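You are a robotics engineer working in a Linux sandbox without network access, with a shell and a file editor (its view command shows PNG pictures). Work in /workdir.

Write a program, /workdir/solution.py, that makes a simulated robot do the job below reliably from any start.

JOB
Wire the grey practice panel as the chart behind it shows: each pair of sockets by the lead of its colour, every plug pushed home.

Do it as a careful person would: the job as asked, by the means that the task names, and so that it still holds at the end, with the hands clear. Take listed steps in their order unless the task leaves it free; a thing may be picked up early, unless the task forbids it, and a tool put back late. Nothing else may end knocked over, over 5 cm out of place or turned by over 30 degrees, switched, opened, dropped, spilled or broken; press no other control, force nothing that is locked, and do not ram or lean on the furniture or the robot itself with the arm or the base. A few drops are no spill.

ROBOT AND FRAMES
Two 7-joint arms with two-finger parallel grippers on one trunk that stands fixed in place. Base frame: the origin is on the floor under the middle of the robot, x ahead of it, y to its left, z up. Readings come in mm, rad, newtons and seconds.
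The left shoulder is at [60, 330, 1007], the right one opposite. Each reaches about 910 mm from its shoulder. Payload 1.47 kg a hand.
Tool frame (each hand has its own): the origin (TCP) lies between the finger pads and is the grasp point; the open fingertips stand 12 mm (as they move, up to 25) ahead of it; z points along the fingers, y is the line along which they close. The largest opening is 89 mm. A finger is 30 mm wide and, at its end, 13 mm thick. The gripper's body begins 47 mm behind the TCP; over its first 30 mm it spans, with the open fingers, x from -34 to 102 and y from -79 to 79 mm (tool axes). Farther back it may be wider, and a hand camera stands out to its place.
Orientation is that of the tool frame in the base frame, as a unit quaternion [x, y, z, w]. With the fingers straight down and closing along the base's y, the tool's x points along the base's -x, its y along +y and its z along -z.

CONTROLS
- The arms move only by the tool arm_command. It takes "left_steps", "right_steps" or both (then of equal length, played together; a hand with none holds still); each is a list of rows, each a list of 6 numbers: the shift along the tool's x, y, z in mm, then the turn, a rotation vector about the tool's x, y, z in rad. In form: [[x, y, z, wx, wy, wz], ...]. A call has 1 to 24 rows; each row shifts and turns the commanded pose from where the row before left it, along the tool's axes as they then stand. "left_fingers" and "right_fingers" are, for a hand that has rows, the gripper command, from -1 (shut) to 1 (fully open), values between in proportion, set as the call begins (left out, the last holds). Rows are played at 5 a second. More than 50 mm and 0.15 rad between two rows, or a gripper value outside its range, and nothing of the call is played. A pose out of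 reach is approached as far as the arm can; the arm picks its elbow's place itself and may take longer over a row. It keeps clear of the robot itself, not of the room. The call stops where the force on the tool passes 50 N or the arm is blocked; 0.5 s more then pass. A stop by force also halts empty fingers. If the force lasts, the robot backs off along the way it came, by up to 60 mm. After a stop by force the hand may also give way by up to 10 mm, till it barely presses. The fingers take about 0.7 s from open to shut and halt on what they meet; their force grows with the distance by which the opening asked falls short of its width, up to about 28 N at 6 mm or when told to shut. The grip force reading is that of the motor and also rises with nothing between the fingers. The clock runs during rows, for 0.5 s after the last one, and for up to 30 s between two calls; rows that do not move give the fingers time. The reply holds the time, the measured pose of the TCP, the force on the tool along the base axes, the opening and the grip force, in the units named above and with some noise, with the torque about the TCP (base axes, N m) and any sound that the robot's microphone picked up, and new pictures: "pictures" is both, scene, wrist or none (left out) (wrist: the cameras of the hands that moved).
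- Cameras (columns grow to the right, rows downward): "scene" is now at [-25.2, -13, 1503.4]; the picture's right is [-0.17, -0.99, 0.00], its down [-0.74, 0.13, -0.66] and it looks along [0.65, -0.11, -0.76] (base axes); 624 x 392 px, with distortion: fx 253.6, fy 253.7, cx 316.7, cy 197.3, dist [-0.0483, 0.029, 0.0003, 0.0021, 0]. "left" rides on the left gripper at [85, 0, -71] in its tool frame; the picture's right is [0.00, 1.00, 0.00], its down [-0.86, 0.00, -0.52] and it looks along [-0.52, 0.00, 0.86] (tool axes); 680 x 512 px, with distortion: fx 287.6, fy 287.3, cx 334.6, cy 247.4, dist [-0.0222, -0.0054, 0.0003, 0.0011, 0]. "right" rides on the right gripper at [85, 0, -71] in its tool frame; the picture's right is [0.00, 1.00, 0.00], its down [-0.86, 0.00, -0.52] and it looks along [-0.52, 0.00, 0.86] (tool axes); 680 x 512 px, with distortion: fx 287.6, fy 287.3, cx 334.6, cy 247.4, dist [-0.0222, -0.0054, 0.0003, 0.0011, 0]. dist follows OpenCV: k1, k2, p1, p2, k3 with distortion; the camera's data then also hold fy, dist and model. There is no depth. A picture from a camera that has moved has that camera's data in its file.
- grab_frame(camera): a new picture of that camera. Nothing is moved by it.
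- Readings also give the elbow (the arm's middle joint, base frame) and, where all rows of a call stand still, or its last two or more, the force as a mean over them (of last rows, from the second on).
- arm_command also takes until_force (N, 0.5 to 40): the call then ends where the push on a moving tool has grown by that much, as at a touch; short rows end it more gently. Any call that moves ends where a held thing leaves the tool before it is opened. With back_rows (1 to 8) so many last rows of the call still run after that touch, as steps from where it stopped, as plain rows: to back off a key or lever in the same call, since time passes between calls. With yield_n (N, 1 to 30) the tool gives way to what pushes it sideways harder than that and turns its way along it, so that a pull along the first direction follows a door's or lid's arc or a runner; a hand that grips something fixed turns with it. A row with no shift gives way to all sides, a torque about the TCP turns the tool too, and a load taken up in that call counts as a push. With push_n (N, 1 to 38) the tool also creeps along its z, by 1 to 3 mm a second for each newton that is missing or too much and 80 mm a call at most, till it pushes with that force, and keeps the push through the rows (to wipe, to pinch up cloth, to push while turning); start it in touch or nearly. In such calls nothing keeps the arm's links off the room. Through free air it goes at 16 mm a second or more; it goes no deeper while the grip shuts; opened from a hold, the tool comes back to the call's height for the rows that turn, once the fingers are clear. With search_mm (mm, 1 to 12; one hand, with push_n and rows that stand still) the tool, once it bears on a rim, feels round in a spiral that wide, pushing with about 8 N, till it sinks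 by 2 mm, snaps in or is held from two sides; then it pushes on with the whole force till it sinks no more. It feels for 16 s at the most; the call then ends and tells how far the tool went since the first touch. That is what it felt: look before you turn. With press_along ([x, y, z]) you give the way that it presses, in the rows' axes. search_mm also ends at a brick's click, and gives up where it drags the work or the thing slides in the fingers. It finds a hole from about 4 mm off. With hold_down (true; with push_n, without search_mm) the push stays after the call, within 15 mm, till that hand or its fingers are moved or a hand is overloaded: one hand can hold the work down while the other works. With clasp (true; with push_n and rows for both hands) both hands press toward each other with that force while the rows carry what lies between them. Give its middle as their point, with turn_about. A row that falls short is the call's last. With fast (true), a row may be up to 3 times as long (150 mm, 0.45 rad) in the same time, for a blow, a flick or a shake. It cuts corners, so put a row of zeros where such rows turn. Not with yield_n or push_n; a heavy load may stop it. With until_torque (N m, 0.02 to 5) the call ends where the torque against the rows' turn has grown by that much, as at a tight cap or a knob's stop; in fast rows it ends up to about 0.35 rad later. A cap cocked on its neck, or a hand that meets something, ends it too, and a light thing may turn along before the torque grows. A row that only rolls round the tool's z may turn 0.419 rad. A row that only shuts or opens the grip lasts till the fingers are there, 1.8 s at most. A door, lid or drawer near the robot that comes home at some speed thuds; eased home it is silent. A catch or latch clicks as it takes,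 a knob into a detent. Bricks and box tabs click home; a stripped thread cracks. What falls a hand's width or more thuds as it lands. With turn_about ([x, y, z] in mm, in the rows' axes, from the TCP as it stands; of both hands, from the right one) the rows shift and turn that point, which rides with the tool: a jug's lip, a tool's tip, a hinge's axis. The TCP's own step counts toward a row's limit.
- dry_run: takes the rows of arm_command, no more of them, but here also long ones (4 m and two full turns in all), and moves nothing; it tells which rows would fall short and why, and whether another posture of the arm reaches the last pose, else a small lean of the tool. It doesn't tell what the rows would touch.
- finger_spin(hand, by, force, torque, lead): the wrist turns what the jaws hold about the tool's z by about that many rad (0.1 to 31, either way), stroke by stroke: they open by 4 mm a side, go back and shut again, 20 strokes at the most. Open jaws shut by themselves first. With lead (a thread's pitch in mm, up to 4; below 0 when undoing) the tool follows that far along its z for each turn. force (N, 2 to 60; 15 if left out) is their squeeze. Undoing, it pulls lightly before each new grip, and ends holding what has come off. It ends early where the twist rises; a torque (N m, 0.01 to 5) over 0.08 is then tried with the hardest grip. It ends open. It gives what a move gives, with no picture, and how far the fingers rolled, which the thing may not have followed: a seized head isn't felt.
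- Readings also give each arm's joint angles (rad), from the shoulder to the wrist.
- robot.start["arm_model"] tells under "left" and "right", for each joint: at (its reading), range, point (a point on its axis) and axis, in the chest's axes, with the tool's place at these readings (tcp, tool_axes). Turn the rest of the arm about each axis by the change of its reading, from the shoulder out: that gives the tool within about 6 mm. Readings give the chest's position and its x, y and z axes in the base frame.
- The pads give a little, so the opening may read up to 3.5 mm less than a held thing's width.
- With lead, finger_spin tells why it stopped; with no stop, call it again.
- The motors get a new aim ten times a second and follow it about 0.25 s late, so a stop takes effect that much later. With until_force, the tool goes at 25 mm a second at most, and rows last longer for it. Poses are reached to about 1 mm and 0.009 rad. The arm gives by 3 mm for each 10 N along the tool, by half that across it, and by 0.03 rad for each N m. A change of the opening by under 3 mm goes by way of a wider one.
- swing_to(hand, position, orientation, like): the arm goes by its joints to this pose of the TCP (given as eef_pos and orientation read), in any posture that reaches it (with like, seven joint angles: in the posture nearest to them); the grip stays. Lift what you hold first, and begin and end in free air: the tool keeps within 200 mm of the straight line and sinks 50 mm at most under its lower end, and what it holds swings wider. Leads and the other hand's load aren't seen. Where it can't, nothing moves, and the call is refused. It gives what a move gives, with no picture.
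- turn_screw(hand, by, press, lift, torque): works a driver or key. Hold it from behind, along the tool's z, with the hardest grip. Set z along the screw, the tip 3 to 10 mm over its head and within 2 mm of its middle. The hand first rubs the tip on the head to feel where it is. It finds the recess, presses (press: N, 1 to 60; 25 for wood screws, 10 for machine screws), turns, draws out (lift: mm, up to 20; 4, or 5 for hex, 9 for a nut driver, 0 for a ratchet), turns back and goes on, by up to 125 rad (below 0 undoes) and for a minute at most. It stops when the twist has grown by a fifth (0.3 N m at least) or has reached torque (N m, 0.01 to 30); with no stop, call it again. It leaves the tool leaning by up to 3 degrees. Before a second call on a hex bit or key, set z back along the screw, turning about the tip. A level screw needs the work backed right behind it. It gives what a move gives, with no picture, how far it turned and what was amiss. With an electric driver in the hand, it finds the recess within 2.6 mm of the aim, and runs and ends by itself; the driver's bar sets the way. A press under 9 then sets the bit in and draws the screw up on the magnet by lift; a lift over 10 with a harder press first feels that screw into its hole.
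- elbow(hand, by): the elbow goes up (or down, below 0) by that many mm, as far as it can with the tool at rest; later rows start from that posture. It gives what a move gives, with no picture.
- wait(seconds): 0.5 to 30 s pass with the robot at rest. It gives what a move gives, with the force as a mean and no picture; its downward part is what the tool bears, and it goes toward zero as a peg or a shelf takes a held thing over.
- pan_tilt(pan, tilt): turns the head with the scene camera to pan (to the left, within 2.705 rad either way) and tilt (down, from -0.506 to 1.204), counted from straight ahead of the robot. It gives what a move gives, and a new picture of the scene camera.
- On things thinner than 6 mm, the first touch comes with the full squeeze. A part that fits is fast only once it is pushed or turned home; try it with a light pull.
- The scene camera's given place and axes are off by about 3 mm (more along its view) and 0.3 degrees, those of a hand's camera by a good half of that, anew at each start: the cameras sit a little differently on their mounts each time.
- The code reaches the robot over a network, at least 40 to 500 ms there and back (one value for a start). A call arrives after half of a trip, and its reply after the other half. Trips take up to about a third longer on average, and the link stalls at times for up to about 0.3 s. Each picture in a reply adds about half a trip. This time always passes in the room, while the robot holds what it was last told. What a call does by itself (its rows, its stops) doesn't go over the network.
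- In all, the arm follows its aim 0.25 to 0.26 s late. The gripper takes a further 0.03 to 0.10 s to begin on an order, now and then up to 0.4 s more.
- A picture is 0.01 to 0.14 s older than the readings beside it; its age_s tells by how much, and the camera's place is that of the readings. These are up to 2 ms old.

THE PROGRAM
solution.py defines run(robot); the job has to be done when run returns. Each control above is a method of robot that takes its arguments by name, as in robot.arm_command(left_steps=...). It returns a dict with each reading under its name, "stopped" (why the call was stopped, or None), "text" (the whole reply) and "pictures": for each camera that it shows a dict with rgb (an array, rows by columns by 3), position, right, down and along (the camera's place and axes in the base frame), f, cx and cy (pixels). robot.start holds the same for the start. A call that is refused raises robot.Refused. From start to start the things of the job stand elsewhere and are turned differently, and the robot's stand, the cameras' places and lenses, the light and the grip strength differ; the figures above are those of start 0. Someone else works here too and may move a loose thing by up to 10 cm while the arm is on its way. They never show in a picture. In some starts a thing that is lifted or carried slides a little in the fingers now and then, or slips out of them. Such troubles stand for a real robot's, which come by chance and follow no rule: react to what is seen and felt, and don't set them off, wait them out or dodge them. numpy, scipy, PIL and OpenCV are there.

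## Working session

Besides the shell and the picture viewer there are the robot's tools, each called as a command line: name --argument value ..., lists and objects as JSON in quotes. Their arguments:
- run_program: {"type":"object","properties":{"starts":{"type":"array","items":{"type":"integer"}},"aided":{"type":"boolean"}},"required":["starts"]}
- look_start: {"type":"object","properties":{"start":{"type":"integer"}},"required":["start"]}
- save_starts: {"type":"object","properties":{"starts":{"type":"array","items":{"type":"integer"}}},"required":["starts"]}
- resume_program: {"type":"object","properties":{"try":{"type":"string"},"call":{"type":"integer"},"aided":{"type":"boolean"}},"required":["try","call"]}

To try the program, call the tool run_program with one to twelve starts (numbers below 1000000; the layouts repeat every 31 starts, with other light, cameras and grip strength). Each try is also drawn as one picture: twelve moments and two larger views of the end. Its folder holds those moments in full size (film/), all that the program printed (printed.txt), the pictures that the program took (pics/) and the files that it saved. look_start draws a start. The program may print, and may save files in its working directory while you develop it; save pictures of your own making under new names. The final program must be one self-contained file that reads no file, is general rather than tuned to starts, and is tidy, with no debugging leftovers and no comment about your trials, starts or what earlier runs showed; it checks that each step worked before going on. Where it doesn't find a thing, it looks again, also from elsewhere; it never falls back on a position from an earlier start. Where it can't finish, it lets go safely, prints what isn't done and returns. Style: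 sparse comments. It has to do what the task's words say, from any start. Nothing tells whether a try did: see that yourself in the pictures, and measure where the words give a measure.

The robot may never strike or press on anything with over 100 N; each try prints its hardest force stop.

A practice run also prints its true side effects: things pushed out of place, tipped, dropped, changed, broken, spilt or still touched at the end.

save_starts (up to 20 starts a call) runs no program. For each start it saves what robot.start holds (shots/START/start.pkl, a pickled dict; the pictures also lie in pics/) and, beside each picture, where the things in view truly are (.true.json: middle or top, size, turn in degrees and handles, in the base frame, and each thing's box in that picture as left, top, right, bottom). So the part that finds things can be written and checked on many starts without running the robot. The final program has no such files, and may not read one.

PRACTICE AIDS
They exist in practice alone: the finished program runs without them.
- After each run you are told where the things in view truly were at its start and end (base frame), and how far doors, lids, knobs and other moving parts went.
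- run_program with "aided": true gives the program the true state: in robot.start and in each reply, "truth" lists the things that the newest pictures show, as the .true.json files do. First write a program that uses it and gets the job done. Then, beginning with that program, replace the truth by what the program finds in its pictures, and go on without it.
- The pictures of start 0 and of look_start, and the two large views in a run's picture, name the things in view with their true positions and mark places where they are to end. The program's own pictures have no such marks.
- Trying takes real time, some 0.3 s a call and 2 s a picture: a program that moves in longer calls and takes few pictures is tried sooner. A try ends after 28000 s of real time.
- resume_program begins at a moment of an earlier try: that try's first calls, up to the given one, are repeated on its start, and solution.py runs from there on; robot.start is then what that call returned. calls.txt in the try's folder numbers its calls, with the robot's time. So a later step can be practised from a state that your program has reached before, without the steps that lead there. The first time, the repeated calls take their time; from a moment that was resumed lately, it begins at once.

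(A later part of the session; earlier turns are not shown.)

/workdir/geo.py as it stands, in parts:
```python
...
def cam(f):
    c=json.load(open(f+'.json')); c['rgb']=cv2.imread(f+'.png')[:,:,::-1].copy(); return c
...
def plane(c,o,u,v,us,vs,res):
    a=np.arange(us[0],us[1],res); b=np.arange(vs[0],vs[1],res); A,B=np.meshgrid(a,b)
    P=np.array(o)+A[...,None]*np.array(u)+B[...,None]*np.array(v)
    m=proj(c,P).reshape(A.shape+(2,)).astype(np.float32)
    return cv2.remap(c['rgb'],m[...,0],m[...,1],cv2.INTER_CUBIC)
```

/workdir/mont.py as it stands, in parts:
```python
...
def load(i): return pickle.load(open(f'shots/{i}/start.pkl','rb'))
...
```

View /workdir/v/a.png

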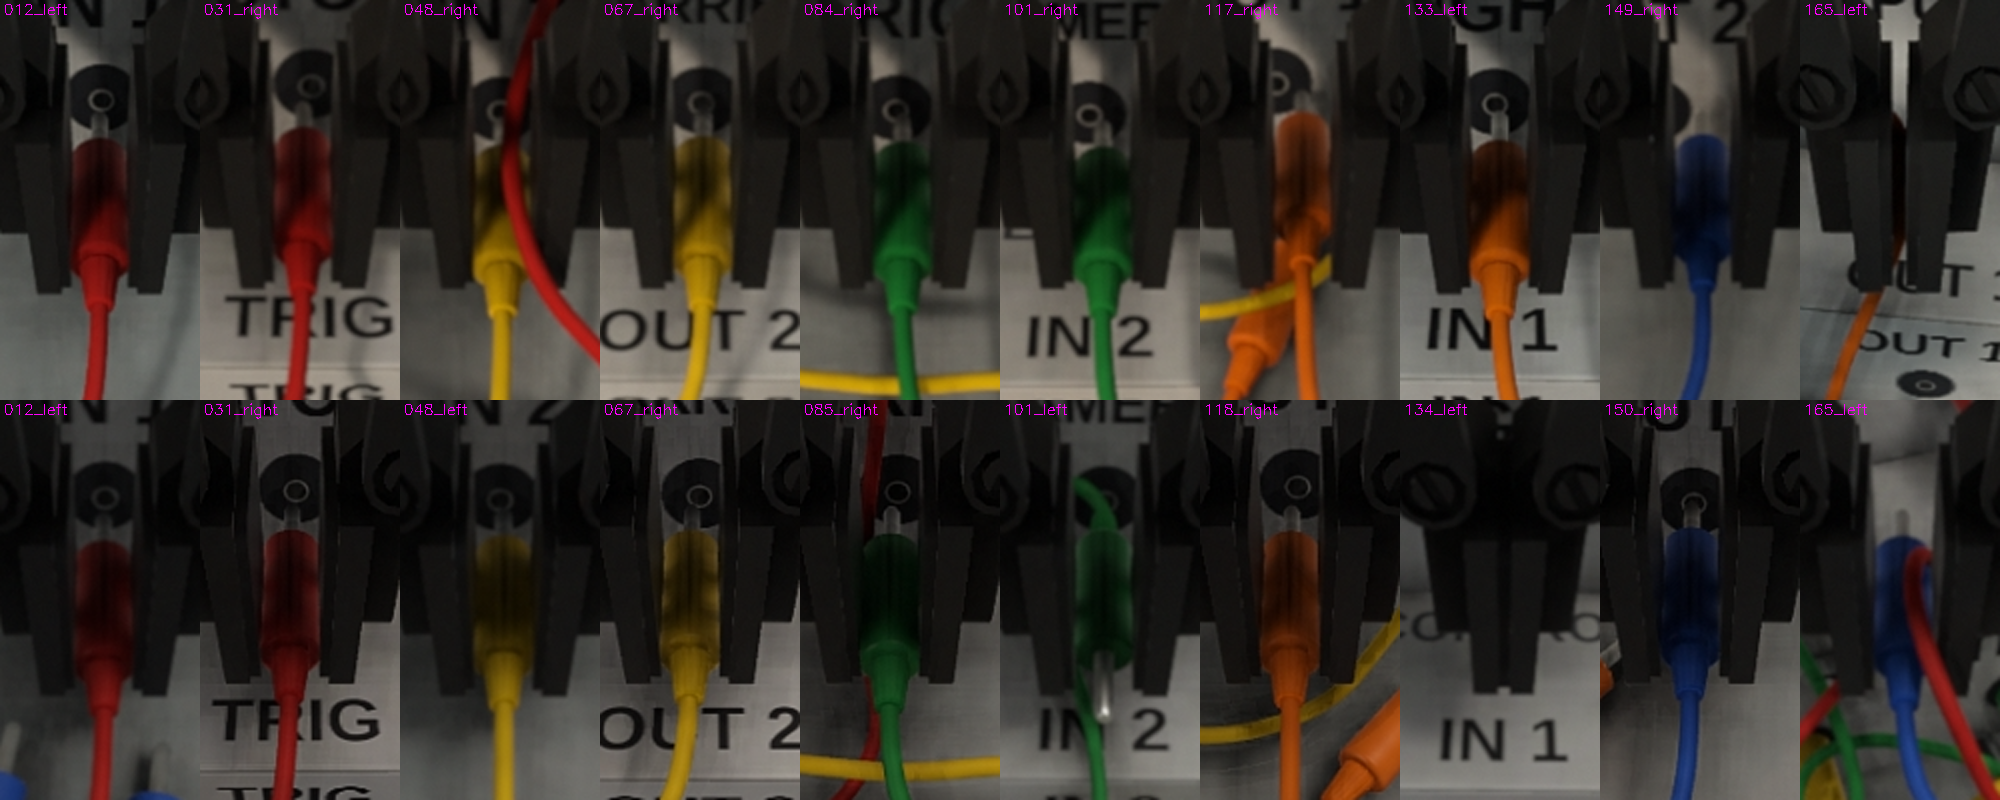

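```bash
cd /workdir; ls -la; cat lib0.py; cat e4.py; cat geo.py; cat tile.py; nproc; free -g
```

```text
total 80
drwxr-xr-x  7 agent agent 4096 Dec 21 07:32 .
drwxr-xr-x 22 root  root  4096 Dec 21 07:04 ..
-rw-r--r--  1 agent agent  825 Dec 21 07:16 e1.py
-rw-r--r--  1 agent agent 1467 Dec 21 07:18 e2.py
-rw-r--r--  1 agent agent  693 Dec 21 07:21 e3.py
-rw-r--r--  1 agent agent 2738 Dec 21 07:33 e4.py
-rw-r--r--  1 agent agent  619 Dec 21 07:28 e5.py
-rw-r--r--  1 agent agent 1056 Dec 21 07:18 geo.py
-rw-r--r--  1 agent agent 2219 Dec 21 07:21 lib0.py
-rw-r--r--  1 agent agent  729 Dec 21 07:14 mont.py
drwxr-xr-x  2 agent agent 4096 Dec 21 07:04 pics
drwxr-xr-x 21 agent agent 4096 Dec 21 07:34 runs
drwxr-xr-x 33 agent agent 4096 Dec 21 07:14 shots
-rw-r--r--  1 agent agent 4957 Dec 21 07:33 solution.py
drwxr-xr-x  3 agent agent 4096 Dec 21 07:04 start0
-rw-r--r--  1 agent agent 1763 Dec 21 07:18 t1.py
-rw-r--r--  1 agent agent 1503 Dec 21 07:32 t2.py
-rw-r--r--  1 agent agent  769 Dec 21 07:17 tile.py
drwxr-xr-x  2 agent agent 4096 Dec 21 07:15 v
import numpy as np, cv2, pickle
from scipy.spatial.transform import Rotation as Rot
DOWN=np.array([[-1.,0,0],[0,1,0],[0,0,-1]])
def tool(yaw=0,pitch=0,roll=0):
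    return Rot.from_euler('z',yaw,degrees=True).as_matrix()@Rot.from_euler('y',-pitch,degrees=True).as_matrix()@Rot.from_euler('x',roll,degrees=True).as_matrix()@DOWN
class Bot:
    def __init__(s,robot):
        s.r=robot; s.last=robot.start; s.log=[]
        s.cmd={h:s.pose(h) for h in('left','right')}
    def pose(s,h):
        return np.array(s.last[h+'_eef_pos'],float),Rot.from_quat(s.last[h+'_orientation']).as_matrix()
    def rows(s,h,p,R,step=40,turn=0.12):
        p0,R0=s.cmd[h]; p=np.array(p,float)
        w=Rot.from_matrix(R0.T@R).as_rotvec()
        n=int(max(1,np.ceil(np.linalg.norm(p-p0)/step),np.ceil(np.linalg.norm(w)/turn)))
        out=[]
        for i in range(n):
            Ri=R0@Rot.from_rotvec(w*i/n).as_matrix()
            out.append([float(v) for v in np.r_[Ri.T@(p-p0)/n,w/n]])
        return out
    def call(s,name,**k):
        r=getattr(s.r,name)(**k)
        if 'left_eef_pos' in r: s.last=r
        s.log.append((name,k,r))
        return r
    def move(s,h,p,R,fingers=None,step=40,still=0,**k):
        rows=s.rows(h,p,R,step)+[[0]*6]*still
        while rows:
            a={h+'_steps':rows[:24]}; rows=rows[24:]
            if fingers is not None: a[h+'_fingers']=fingers
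            r=s.call('arm_command',**a,**(k if not rows else {}))
            if r['stopped']: break
        pp,RR=s.pose(h)
        s.cmd[h]=(pp,RR) if r['stopped'] else (np.array(p,float),R)
        print('move',h,np.round(p,1),'err',np.round(pp-p,1),np.round(Rot.from_matrix(RR@R.T).as_rotvec(),3),(r['stopped'] or '')[:60],'F',r.get(h+'_mean force',r[h+'_ft_force']),'T',r[h+'_ft_torque'],'w',r[h+'_grip_width'],'t',r['time_s'],s.extra(r))
        return r
    def extra(s,r):
        return [l for l in r['text'].split('\n') if not l.startswith(('left','right','chest','head','time_s','stopped in'))]
    def plugs(s,r,name='plug'):
        for t in r.get('truth') or []:
            if name in t['name']: print('   ',t['name'],t['centre'],t.get('yaw'),t.get('tilt'))
    def save(s,n='log.pkl'):
        pickle.dump(s.log,open(n,'wb'))
WIRING={'red':(0,2),'yellow':(1,4),'green':(2,1),'orange':(3,0),'blue':(4,3)}
PARK={'left':[330,400,1030],'right':[330,-400,1030]}
SH={'left':np.array([60,330.]),'right':np.array([60,-330.])}
def uv(a): return np.array([np.cos(np.radians(a)),np.sin(np.radians(a)),0])
class J(Bot):
    cur=None
    def use(s,h):
        if s.cur and s.cur!=h:
            p,R=s.cmd[s.cur]; s.move(s.cur,[p[0]-30,p[1],950],R); s.move(s.cur,PARK[s.cur],tool())
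        s.cur=h
    def truth(s):
        r=s.call('grab_frame',camera='scene'); return r['truth']
    def sock(s,row,k):
        u=uv(s.ph); v=uv(s.ph+90)
        return s.pc+u*(-65+65*row)+v*66*(2-k)+[0,0,-37+66*row]
    def free(s,col):
        out=[]
        for t in s.truth():
            if t['name']==col+' plug':
                c=np.array(t['centre'])
                if min(np.linalg.norm(c-(s.sock(r,k)-uv(s.ph)*14)) for r in(0,1) for k in range(5))>8:
                    out.append((c,(t['yaw']+90+180)%360-180,t['tilt']))
        return out
    def job(s,col,row,side=None):
        if s.cur:
            p,R=s.cmd[s.cur]; s.move(s.cur,[p[0]-30,p[1],950],R); s.move(s.cur,PARK[s.cur],tool()); s.cur=None
        S=s.sock(row,WIRING[col][row]); f=s.free(col); print('FREE',col,f)
        other=s.sock(1-row,WIRING[col][1-row])
        f.sort(key=lambda t:t[0][1]*np.sign(other[1]-S[1]))
        c,a,tilt=f[0]
        h=min(SH,key=lambda h:max(np.linalg.norm(c[:2]-SH[h]),np.linalg.norm(S[:2]-SH[h])))
        if a>50: h='left'
        if a<-50: h='right'
        s.use(h)
        g=c-uv(a)*7
        s.move(h,[g[0],g[1],900],tool(a),fingers=-0.4)
        s.move(h,[g[0],g[1],800],tool(a),still=2,pictures='wrist')
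        s.move(h,[g[0],g[1],c[2]+19.7],tool(a),step=8,still=1)
        s.move(h,[g[0],g[1],c[2]+19.7],tool(a),fingers=-1,still=3)
        dz=s.pose(h)[0][2]-c[2]
        s.move(h,[g[0],g[1],860],tool(a),step=20)
        u=uv(s.ph); T=S+[0,0,dz]
        s.move(h,[*(T-u*60)[:2],870],tool(s.ph),step=20)
        s.move(h,T-u*42,tool(s.ph),step=15,still=2,pictures='wrist')
        r=s.move(h,T-u*13,tool(s.ph),step=2,until_force=13)
        p,R=s.pose(h)
        s.move(h,p,R,fingers=-0.45,still=2)
        s.move(h,p-u*10+[0,0,50],R,step=15)
        s.move(h,[T[0]-90,s.pc[1]*.5+T[1]*.5,930],tool(0,10),fingers=-1,pictures='wrist')
def run(robot):
    b=J(robot)
    b.move('left',PARK['left'],tool()); b.move('right',PARK['right'],tool())
    b.call('pan_tilt',pan=0.0,tilt=0.95)
    key=round(robot.start['left_eef_pos'][0])
    x,y,b.ph={373:(626,14,1),382:(686,-75,-3),345:(637.3,-11,1.3)}[key]; b.pc=np.array([x,y,807.])
    for col in ['red','yellow','green','orange','blue']:
        for row in (0,1):
            b.job(col,row)
    b.truth(); print('\n'*3000)
import json,cv2,numpy as np
def cam(f):
    c=json.load(open(f+'.json')); c['rgb']=cv2.imread(f+'.png')[:,:,::-1].copy(); return c
def KD(c): return np.array([[c['f'],0,c['cx']],[0,c.get('fy',c['f']),c['cy']],[0,0,1]]),np.array(c['dist'],float)
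def rays(c,uv):
    K,D=KD(c); n=cv2.undistortPoints(np.array(uv,float).reshape(-1,1,2),K,D).reshape(-1,2)
    d=n[:,:1]*c['right']+n[:,1:]*c['down']+c['along']; return d/np.linalg.norm(d,axis=1)[:,None]
def proj(c,P):
    K,D=KD(c); q=(np.array(P,float).reshape(-1,3)-c['position'])@np.array([c['right'],c['down'],c['along']]).T
    x,y=q[:,0]/q[:,2],q[:,1]/q[:,2]; r=x*x+y*y; k=1+D[0]*r+D[1]*r*r
    return np.c_[K[0,0]*(x*k+2*D[2]*x*y+D[3]*(r+2*x*x))+K[0,2],K[1,1]*(y*k+D[2]*(r+2*y*y)+2*D[3]*x*y)+K[1,2]]
def plane(c,o,u,v,us,vs,res):
    a=np.arange(us[0],us[1],res); b=np.arange(vs[0],vs[1],res); A,B=np.meshgrid(a,b)
    P=np.array(o)+A[...,None]*np.array(u)+B[...,None]*np.array(v)
    m=proj(c,P).reshape(A.shape+(2,)).astype(np.float32)
    return cv2.remap(c['rgb'],m[...,0],m[...,1],cv2.INTER_CUBIC)
import sys,cv2,numpy as np
# tile.py out cols scale files...
out,cols,sc=sys.argv[1],int(sys.argv[2]),float(sys.argv[3])
ims=[]
for f in sys.argv[4:]:
    im=cv2.imread(f)
    if 'right' in f.split('/')[-1] or 'left' in f.split('/')[-1]: im=im[::-1,::-1].copy()
    c=np.zeros((512,680,3),np.uint8); h,w=im.shape[:2]
    if h>512 or w>680:
        k=min(512/h,680/w); im=cv2.resize(im,None,fx=k,fy=k); h,w=im.shape[:2]
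    c[:h,:w]=im[:512,:680]
    c=cv2.resize(c,None,fx=sc,fy=sc,interpolation=cv2.INTER_AREA if sc<1 else cv2.INTER_CUBIC)
    cv2.putText(c,f.split('/')[-1][:-4],(3,14),0,0.5,(255,0,255),1)
    ims.append(c)
while len(ims)%cols: ims.append(np.zeros_like(ims[0]))
cv2.imwrite(out,np.vstack([np.hstack(ims[k:k+cols]) for k in range(0,len(ims),cols)]))
2
               total        used        free      shared  buff/cache   available
Mem:               3           0           3           0           0           3
Swap:              0           0           0
```

```bash
cd /workdir; ls runs; ls runs/009_start11 runs/009_start11/pics | head -80; cat e5.py; python3 -c "import cv2, scipy, numpy; print(cv2.__version__, scipy.__version__, numpy.__version__)"
```

```text
002_start1
004_start2
005_start2
006_start2
007_start11
008_start0
008_start10
008_start13
008_start14
008_start16
008_start19
008_start20
008_start27
008_start29
008_start3
008_start4
008_start6
009_start11
009_start20
runs/009_start11:
calls.txt
film
film.png
pics
printed.txt
solution.py

runs/009_start11/pics:
000_left.json
000_left.png
000_right.json
000_right.png
000_scene.json
000_scene.png
003_scene.json
003_scene.png
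004_scene.json
004_scene.png
006_left.json
006_left.png
012_left.json
012_left.png
018_left.json
018_left.png
022_scene.json
022_scene.png
024_right.json
024_right.png
031_right.json
031_right.png
036_right.json
036_right.png
040_scene.json
040_scene.png
042_left.json
042_left.png
048_left.json
048_left.png
054_left.json
054_left.png
058_scene.json
058_scene.png
060_right.json
060_right.png
067_right.json
067_right.png
072_right.json
072_right.png
076_scene.json
076_scene.png
078_right.json
078_right.png
085_right.json
085_right.png
090_right.json
090_right.png
093_scene.json
093_scene.png
095_left.json
095_left.png
101_left.json
101_left.png
106_left.json
106_left.png
110_scene.json
110_scene.png
112_right.json
112_right.png
118_right.json
118_right.png
123_right.json
123_right.png
126_scene.json
126_scene.png
128_left.json
128_left.png
134_left.json
134_left.png
138_left.json
PARK={'left':[330,400,1030],'right':[330,-400,1030]}
def run(robot):
    b=Bot(robot)
    b.move('left',PARK['left'],tool(),fingers=-1)
    b.move('right',[500,0,1100],tool(0,55),fingers=-1,still=2,pictures='wrist')
    b.move('right',[440,0,950],tool(0,20),still=2,pictures='wrist')
    b.move('right',[440,-150,950],tool(0,20),still=2,pictures='wrist')
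    d=robot.dry_run(right_steps=[[-300,600,260,0,0,0],[0,0,0,0,0,-1.5]])
    print(d)
    print(robot.dry_run(right_steps=[[0,0,10,0,0,0]]))
    b.move('right',PARK['right'],tool())
    b.move('left',[440,150,950],tool(0,20),still=2,pictures='wrist')
    b.save()
4.12.0 1.16.1 2.3.5
```

View /workdir/runs/009_start11/film.png

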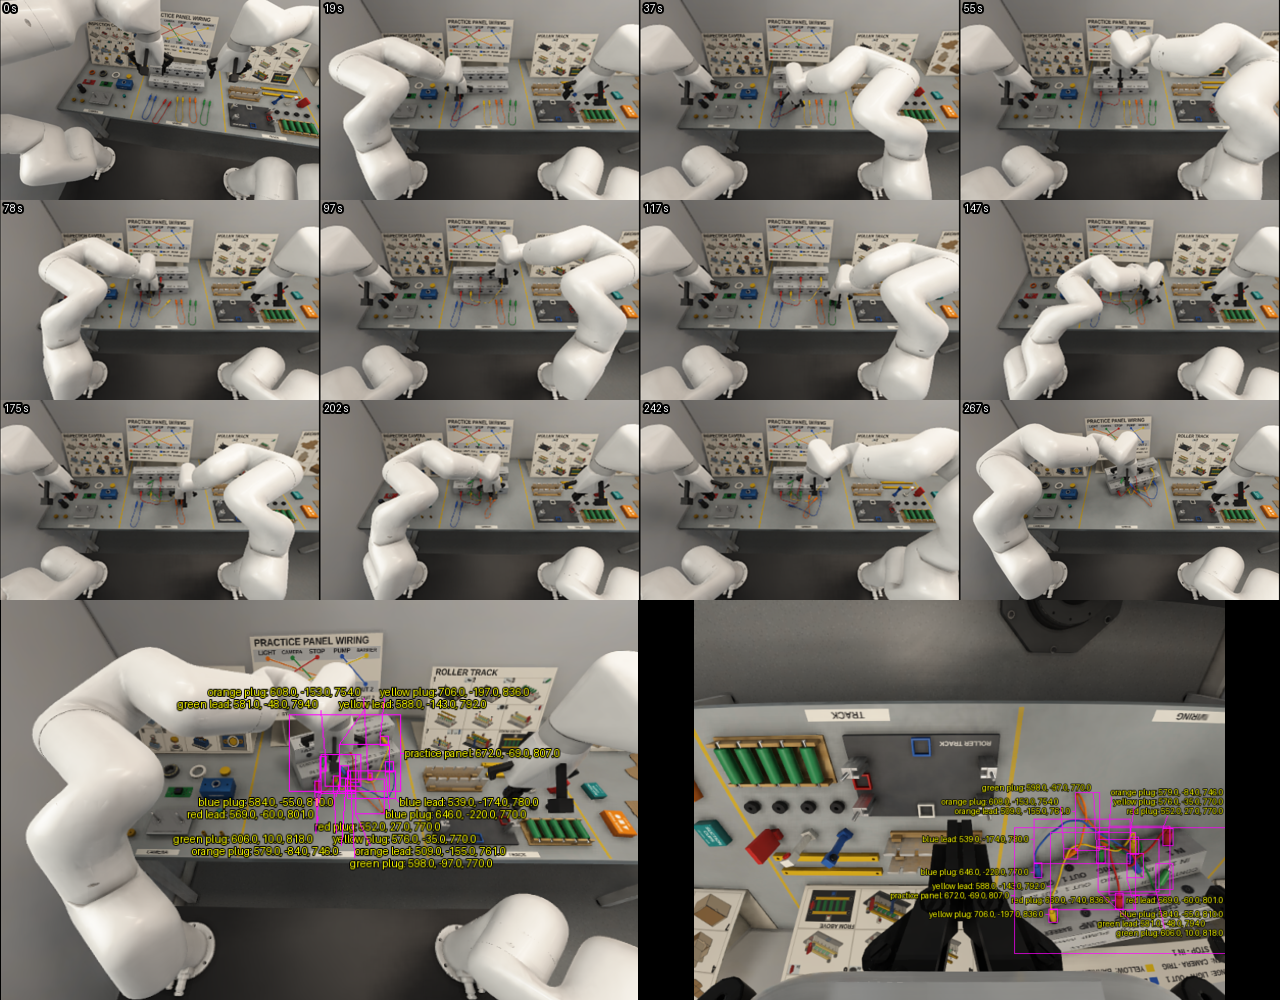

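```bash
cd /workdir; ls runs/008_start0/pics; python3 tile.py v/a.png 2 1 runs/008_start14/pics/00{2,3,4}_right.png runs/008_start14/pics/*8_left.png 2>&1; ls runs/008_start14/pics
```

```text
000_left.json
000_left.png
000_right.json
000_right.png
000_scene.json
000_scene.png
002_right.json
002_right.png
004_right.json
004_right.png
005_right.json
005_right.png
010_left.json
010_left.png
[ WARN:0@0.106] global loadsave.cpp:275 findDecoder imread_('runs/008_start14/pics/004_right.png'): can't open/read file: check file path/integrity
Traceback (most recent call last):
  File "/workdir/tile.py", line 7, in <module>
    if 'right' in f.split('/')[-1] or 'left' in f.split('/')[-1]: im=im[::-1,::-1].copy()
                                                                     ~~^^^^^^^^^^^
TypeError: 'NoneType' object is not subscriptable
000_left.json
000_left.png
000_right.json
000_right.png
000_scene.json
000_scene.png
002_right.json
002_right.png
003_right.json
003_right.png
005_right.json
005_right.png
009_left.json
009_left.png
```

```bash
cd /workdir; python3 tile.py v/a.png 2 1 runs/008_start14/pics/00{2,3,5}_right.png runs/008_start14/pics/009_left.png; ls runs/009_start11/pics/*.png | tr '\n' ' '
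```

```text
runs/009_start11/pics/000_left.png runs/009_start11/pics/000_right.png runs/009_start11/pics/000_scene.png runs/009_start11/pics/003_scene.png runs/009_start11/pics/004_scene.png runs/009_start11/pics/006_left.png runs/009_start11/pics/012_left.png runs/009_start11/pics/018_left.png runs/009_start11/pics/022_scene.png runs/009_start11/pics/024_right.png runs/009_start11/pics/031_right.png runs/009_start11/pics/036_right.png runs/009_start11/pics/040_scene.png runs/009_start11/pics/042_left.png runs/009_start11/pics/048_left.png runs/009_start11/pics/054_left.png runs/009_start11/pics/058_scene.png runs/009_start11/pics/060_right.png runs/009_start11/pics/067_right.png runs/009_start11/pics/072_right.png runs/009_start11/pics/076_scene.png runs/009_start11/pics/078_right.png runs/009_start11/pics/085_right.png runs/009_start11/pics/090_right.png runs/009_start11/pics/093_scene.png runs/009_start11/pics/095_left.png runs/009_start11/pics/101_left.png runs/009_start11/pics/106_left.png runs/009_start11/pics/110_scene.png runs/009_start11/pics/112_right.png runs/009_start11/pics/118_right.png runs/009_start11/pics/123_right.png runs/009_start11/pics/126_scene.png runs/009_start11/pics/128_left.png runs/009_start11/pics/134_left.png runs/009_start11/pics/138_left.png runs/009_start11/pics/142_scene.png runs/009_start11/pics/144_right.png runs/009_start11/pics/150_right.png runs/009_start11/pics/154_right.png runs/009_start11/pics/158_scene.png runs/009_start11/pics/160_left.png runs/009_start11/pics/165_left.png runs/009_start11/pics/170_left.png runs/009_start11/pics/171_scene.png 
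```

View /workdir/v/a.png

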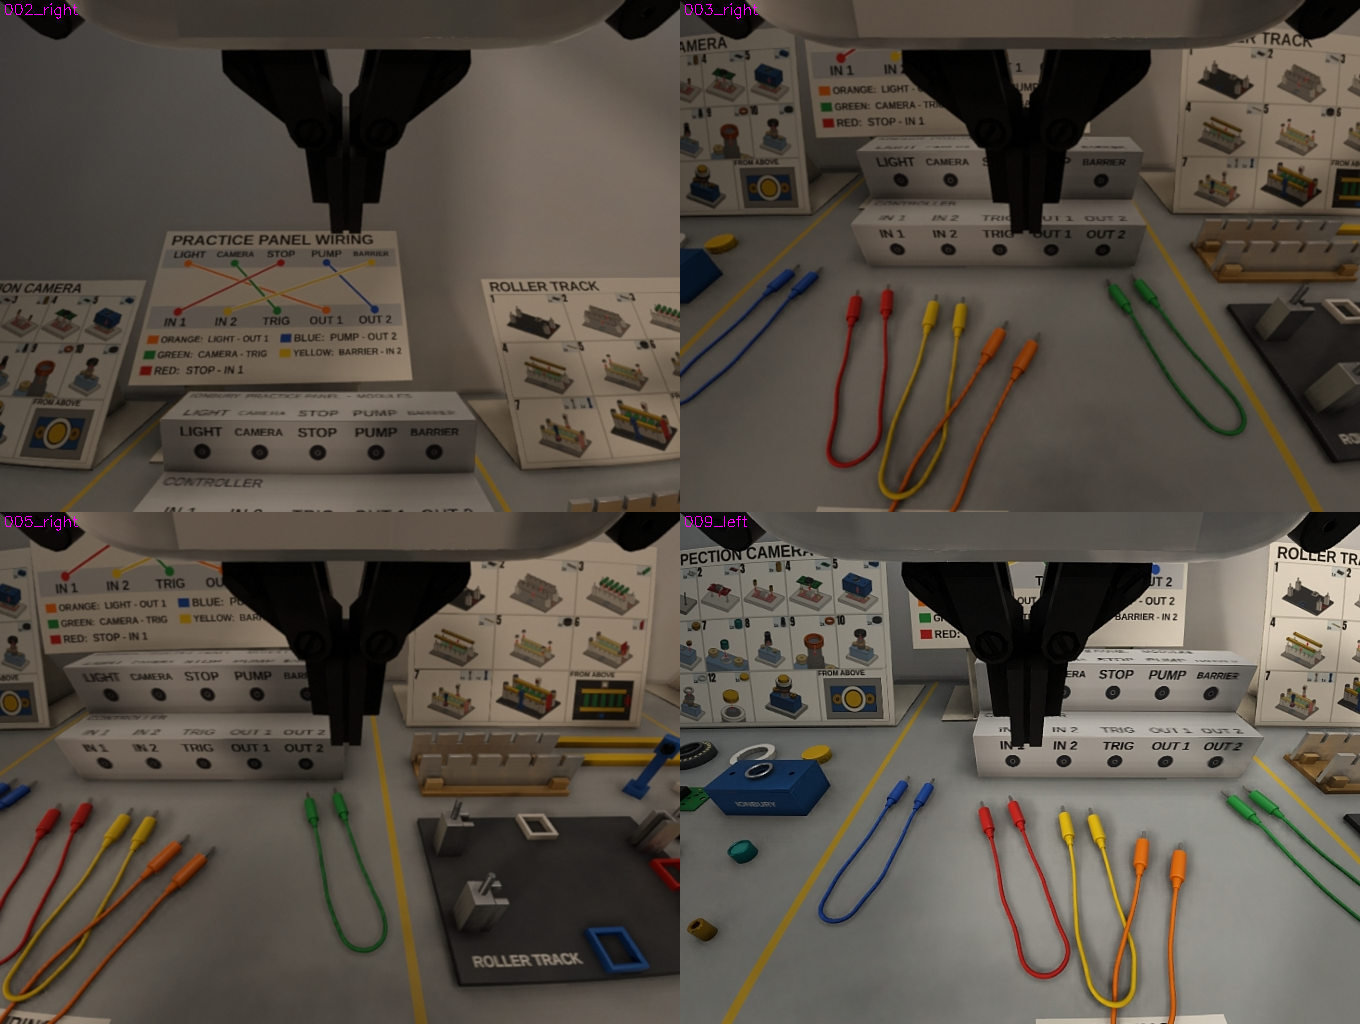

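```bash
cd /workdir; P=runs/009_start11/pics; python3 tile.py v/a.png 3 0.7 $P/006_left.png $P/012_left.png $P/018_left.png $P/036_right.png $P/072_right.png $P/106_left.png $P/112_right.png $P/123_right.png $P/138_left.png  $P/144_right.png $P/154_right.png $P/160_left.png
```

```text
(no output)
```

View /workdir/v/a.png

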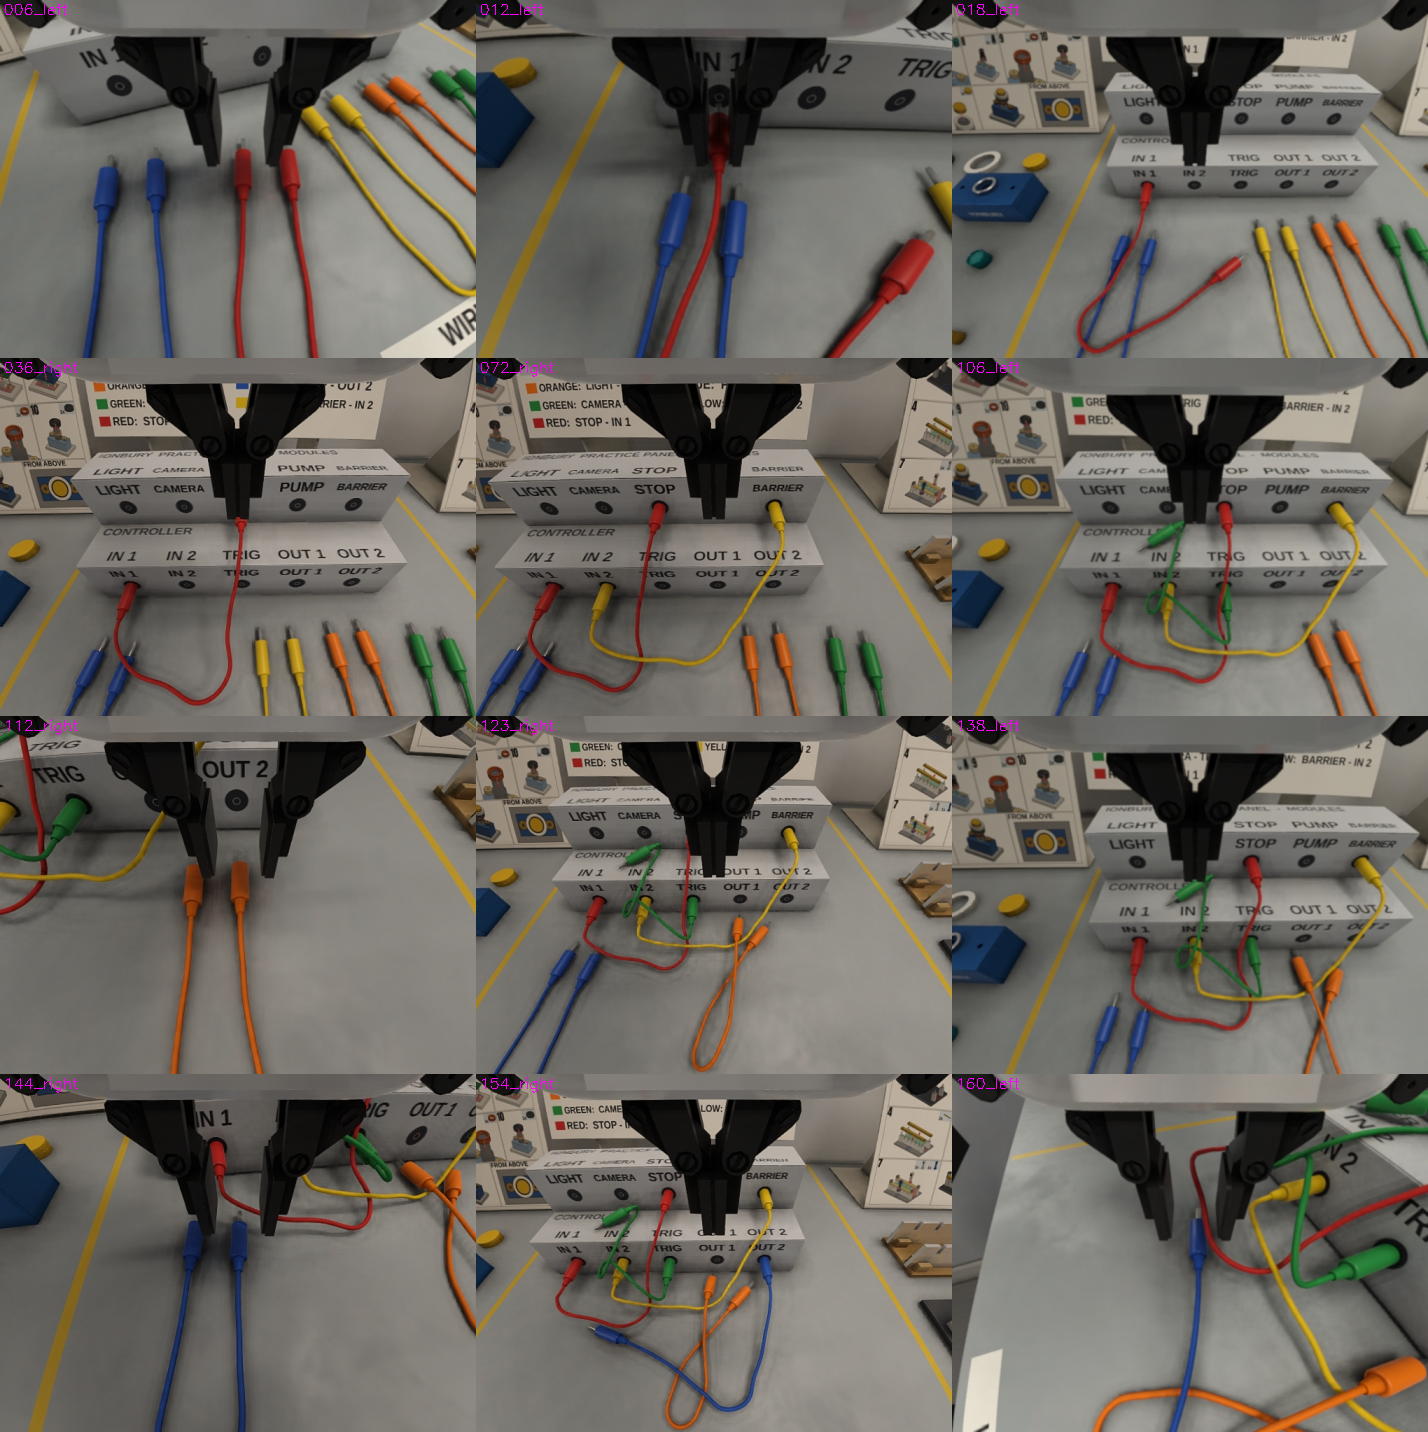

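```bash
cd /workdir; df -h . | tail -1; cat runs/008_start14/pics/003_right.json; echo; python3 - <<'E'
import pickle
L=pickle.load(open('runs/008_start14/log.pkl','rb'))
for n,k,r in L:
    print(n,{a:(b if 'steps' not in a else len(b)) for a,b in k.items()}, list(r['pictures']), r['time_s'])
r=L[2][2]
print(list(r)); print({k:v for k,v in r['pictures']['right'].items() if k!='rgb'})
for t in r['truth']: print(t)
print(r['text'])
E
head -30 runs/009_start11/calls.txt
```

```text
/dev/vda        252G  1.8G   80G   3% /
{"position": [336.5, 1.7, 988.2], "right": [0.0004, 1.0, 0.0013], "down": [0.6294, -0.0013, 0.7771], "along": [0.7771, 0.0005, -0.6294], "f": 287.6, "cx": 334.6, "cy": 247.4, "fy": 287.3, "dist": [-0.0222, -0.0054, 0.0003, 0.0011, 0], "model": "radial", "age_s": 0.103}
arm_command {'left_steps': 5, 'left_fingers': -1} [] 1.6
arm_command {'right_steps': 10, 'right_fingers': -1, 'pictures': 'wrist'} ['right'] 4.2
arm_command {'right_steps': 8, 'pictures': 'wrist'} ['right'] 6.5
arm_command {'right_steps': 6, 'pictures': 'wrist'} ['right'] 8.4
arm_command {'right_steps': 8} [] 11.1
arm_command {'left_steps': 10, 'pictures': 'wrist'} ['left'] 13.7
['stopped', 'text', 'time_s', 'left_eef_pos', 'left_orientation', 'left_ft_force', 'left_mean force', 'left_ft_torque', 'left_grip_width', 'left_grip_force', 'left_joint angles', 'left_elbow', 'right_eef_pos', 'right_orientation', 'right_ft_force', 'right_mean force', 'right_ft_torque', 'right_grip_width', 'right_grip_force', 'right_joint angles', 'right_elbow', "right joints allow a turn about the tool's z of", 'chest position', 'chest axes', 'head pan, tilt', 'truth', 'pictures']
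{'position': array([336.5,   1.7, 988.2]), 'right': array([4.0e-04, 1.0e+00, 1.3e-03]), 'down': array([ 0.6294, -0.0013,  0.7771]), 'along': array([ 7.771e-01,  5.000e-04, -6.294e-01]), 'f': 287.6, 'cx': 334.6, 'cy': 247.4, 'fy': 287.3, 'dist': array([-0.0222, -0.0054,  0.0003,  0.0011,  0.    ]), 'model': 'radial', 'age_s': 0.103}
{'name': 'blue lead', 'centre': [504.0, 306.0, 743.0], 'corners': [[444.0, 305.0, 742.0], [571.0, 279.0, 746.0], [576.0, 314.0, 746.0], [449.0, 328.0, 742.0]], 'top_z': 746.0}
{'name': 'blue plug', 'centre': [604.0, 310.0, 746.0], 'size': [13.0, 13.0, 58.0], 'yaw': -98.0, 'tilt': 90, 'foot_top_z': [740.0, 753.0]}
{'name': 'blue plug', 'centre': [599.0, 275.0, 746.0], 'size': [13.0, 13.0, 58.0], 'yaw': -98.0, 'tilt': 90, 'foot_top_z': [740.0, 753.0]}
{'name': 'red lead', 'centre': [467.0, 149.0, 743.0], 'corners': [[404.0, 142.0, 742.0], [415.0, 118.0, 742.0], [540.0, 153.0, 746.0], [530.0, 186.0, 746.0]], 'top_z': 746.0}
{'name': 'red plug', 'centre': [556.0, 195.0, 746.0], 'size': [13.0, 13.0, 58.0], 'yaw': -73.0, 'tilt': 90, 'foot_top_z': [740.0, 753.0]}
{'name': 'red plug', 'centre': [567.0, 161.0, 746.0], 'size': [13.0, 13.0, 58.0], 'yaw': -73.0, 'tilt': 90, 'foot_top_z': [740.0, 753.0]}
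{'name': 'yellow lead', 'centre': [448.0, 87.0, 744.0], 'corners': [[389.0, 100.0, 746.0], [389.0, 76.0, 745.0], [516.0, 71.0, 746.0], [520.0, 103.0, 746.0]], 'top_z': 746.0}
{'name': 'yellow plug', 'centre': [548.0, 105.0, 747.0], 'size': [13.0, 13.0, 58.0], 'yaw': -87.0, 'tilt': 90, 'foot_top_z': [740.0, 753.0]}
{'name': 'yellow plug', 'centre': [544.0, 72.0, 747.0], 'size': [13.0, 13.0, 58.0], 'yaw': -87.0, 'tilt': 90, 'foot_top_z': [739.0, 754.0]}
{'name': 'orange lead', 'centre': [413.0, 56.0, 743.0], 'corners': [[355.0, 69.0, 742.0], [470.0, 12.0, 746.0], [484.0, 42.0, 747.0], [364.0, 91.0, 742.0]], 'top_z': 747.0}
{'name': 'orange plug', 'centre': [510.0, 32.0, 747.0], 'size': [13.0, 13.0, 58.0], 'yaw': -112.0, 'tilt': 89, 'foot_top_z': [739.0, 754.0]}
{'name': 'orange plug', 'centre': [495.0, 0.0, 746.0], 'size': [13.0, 13.0, 58.0], 'yaw': -117.0, 'tilt': 90, 'foot_top_z': [740.0, 753.0]}
{'name': 'green lead', 'centre': [485.0, -150.0, 743.0], 'corners': [[427.0, -152.0, 742.0], [432.0, -178.0, 742.0], [557.0, -149.0, 746.0], [548.0, -115.0, 746.0]], 'top_z': 746.0}
{'name': 'green plug', 'centre': [576.0, -108.0, 746.0], 'size': [13.0, 13.0, 58.0], 'yaw': -75.0, 'tilt': 90, 'foot_top_z': [740.0, 753.0]}
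{'name': 'green plug', 'centre': [584.0, -142.0, 746.0], 'size': [13.0, 13.0, 58.0], 'yaw': -75.0, 'tilt': 90, 'foot_top_z': [740.0, 753.0]}
{'name': 'brass spacer', 'centre': [428.0, 415.0, 749.0], 'size': [12.0, 12.0, 18.0], 'yaw': -90.0, 'tilt': 0, 'foot_top_z': [740.0, 758.0]}
time_s: 6.5
left_eef_pos: [330.0, 399.5, 1030.8]
left_orientation: [0.0, 1.0, 0.0, 0.0]
left_ft_force: [0.6, -0.7, -0.4]
left_mean force: [-0.06, 0.22, -0.04]
left_ft_torque: [-0.03, 0.02, 0.0]
left_grip_width: 0.2
left_grip_force: 21.3
left_joint angles: [1.162, -1.271, -0.756, 2.372, -0.75, 1.847, -2.499]
left_elbow: [-15.1, 592.9, 1130.7]
right_eef_pos: [441.2, 0.7, 949.9]
right_orientation: [0.0, 0.985, 0.0, 0.173]
right_ft_force: [0.3, -0.3, 0.7]
right_mean force: [0.01, -0.07, -0.25]
right_ft_torque: [0.02, -0.01, 0.0]
right_grip_width: 0.0
right_grip_force: 19.3
right_joint angles: [0.864, -0.019, -0.07, 2.197, -0.367, 0.749, -2.105]
right_elbow: [93.4, -296.2, 1301.5]
right joints allow a turn about the tool's z of: [5.061, -0.873]
chest position: [-0.0, 0.1, 1007.3]
chest axes: [[1.0, 0.0, 0.0], [0.0, 1.0, 0.0], [0.0, 0.0, 1.0]]
head pan, tilt: [0.058, 0.894]
1 2.2 s arm_command
2 4.7 s arm_command
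3 5.9 s pan_tilt
4 6.1 s grab_frame
5 8.7 s arm_command
6 10.3 s arm_command
7 12.2 s arm_command
8 13.8 s arm_command
9 15.5 s arm_command
10 17.1 s arm_command
11 19.3 s arm_command
12 23.1 s arm_command
13 24.5 s arm_command
14 25.9 s arm_command
15 27.3 s arm_command
16 28.1 s arm_command
17 30.6 s arm_command
18 30.7 s grab_frame
19 34.5 s arm_command
20 36.8 s arm_command
21 38.7 s arm_command
22 40.3 s arm_command
23 42.0 s arm_command
24 44.4 s arm_command
25 45.8 s arm_command
26 49.5 s arm_command
27 50.9 s arm_command
28 52.3 s arm_command
29 53.4 s arm_command
30 55.0 s arm_command
```

```bash
cd /workdir; cat > t3.py <<'E'
from geo import *
import pickle
c=cam('runs/009_start11/pics/006_left')
import json
# plan view on plug axis plane
print(c['position'])
im=plane(c,[0,0,746.5],[0,-1,0],[-1,0,0],(-230,-30),(-560,-430),0.2)
for k in range(0,im.shape[0],50): cv2.line(im,(0,k),(10,k),(255,255,255),1)
c2=cam('runs/009_start11/pics/012_left')
a=c2['rgb'][::-1,::-1][90:300,260:430]
a=cv2.resize(a,None,fx=3.09,fy=3.09,interpolation=cv2.INTER_CUBIC)
a=np.clip(a.astype(float)*2,0,255).astype(np.uint8)
o=np.zeros((650,1000+a.shape[1],3),np.uint8); o[:,:1000]=im; o[:a.shape[0],1000:]=a[:650]
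cv2.imwrite('v/a.png',o[:,:,::-1])
E
python3 t3.py
```

```text
[374.3, 101.6, 870.4]
```

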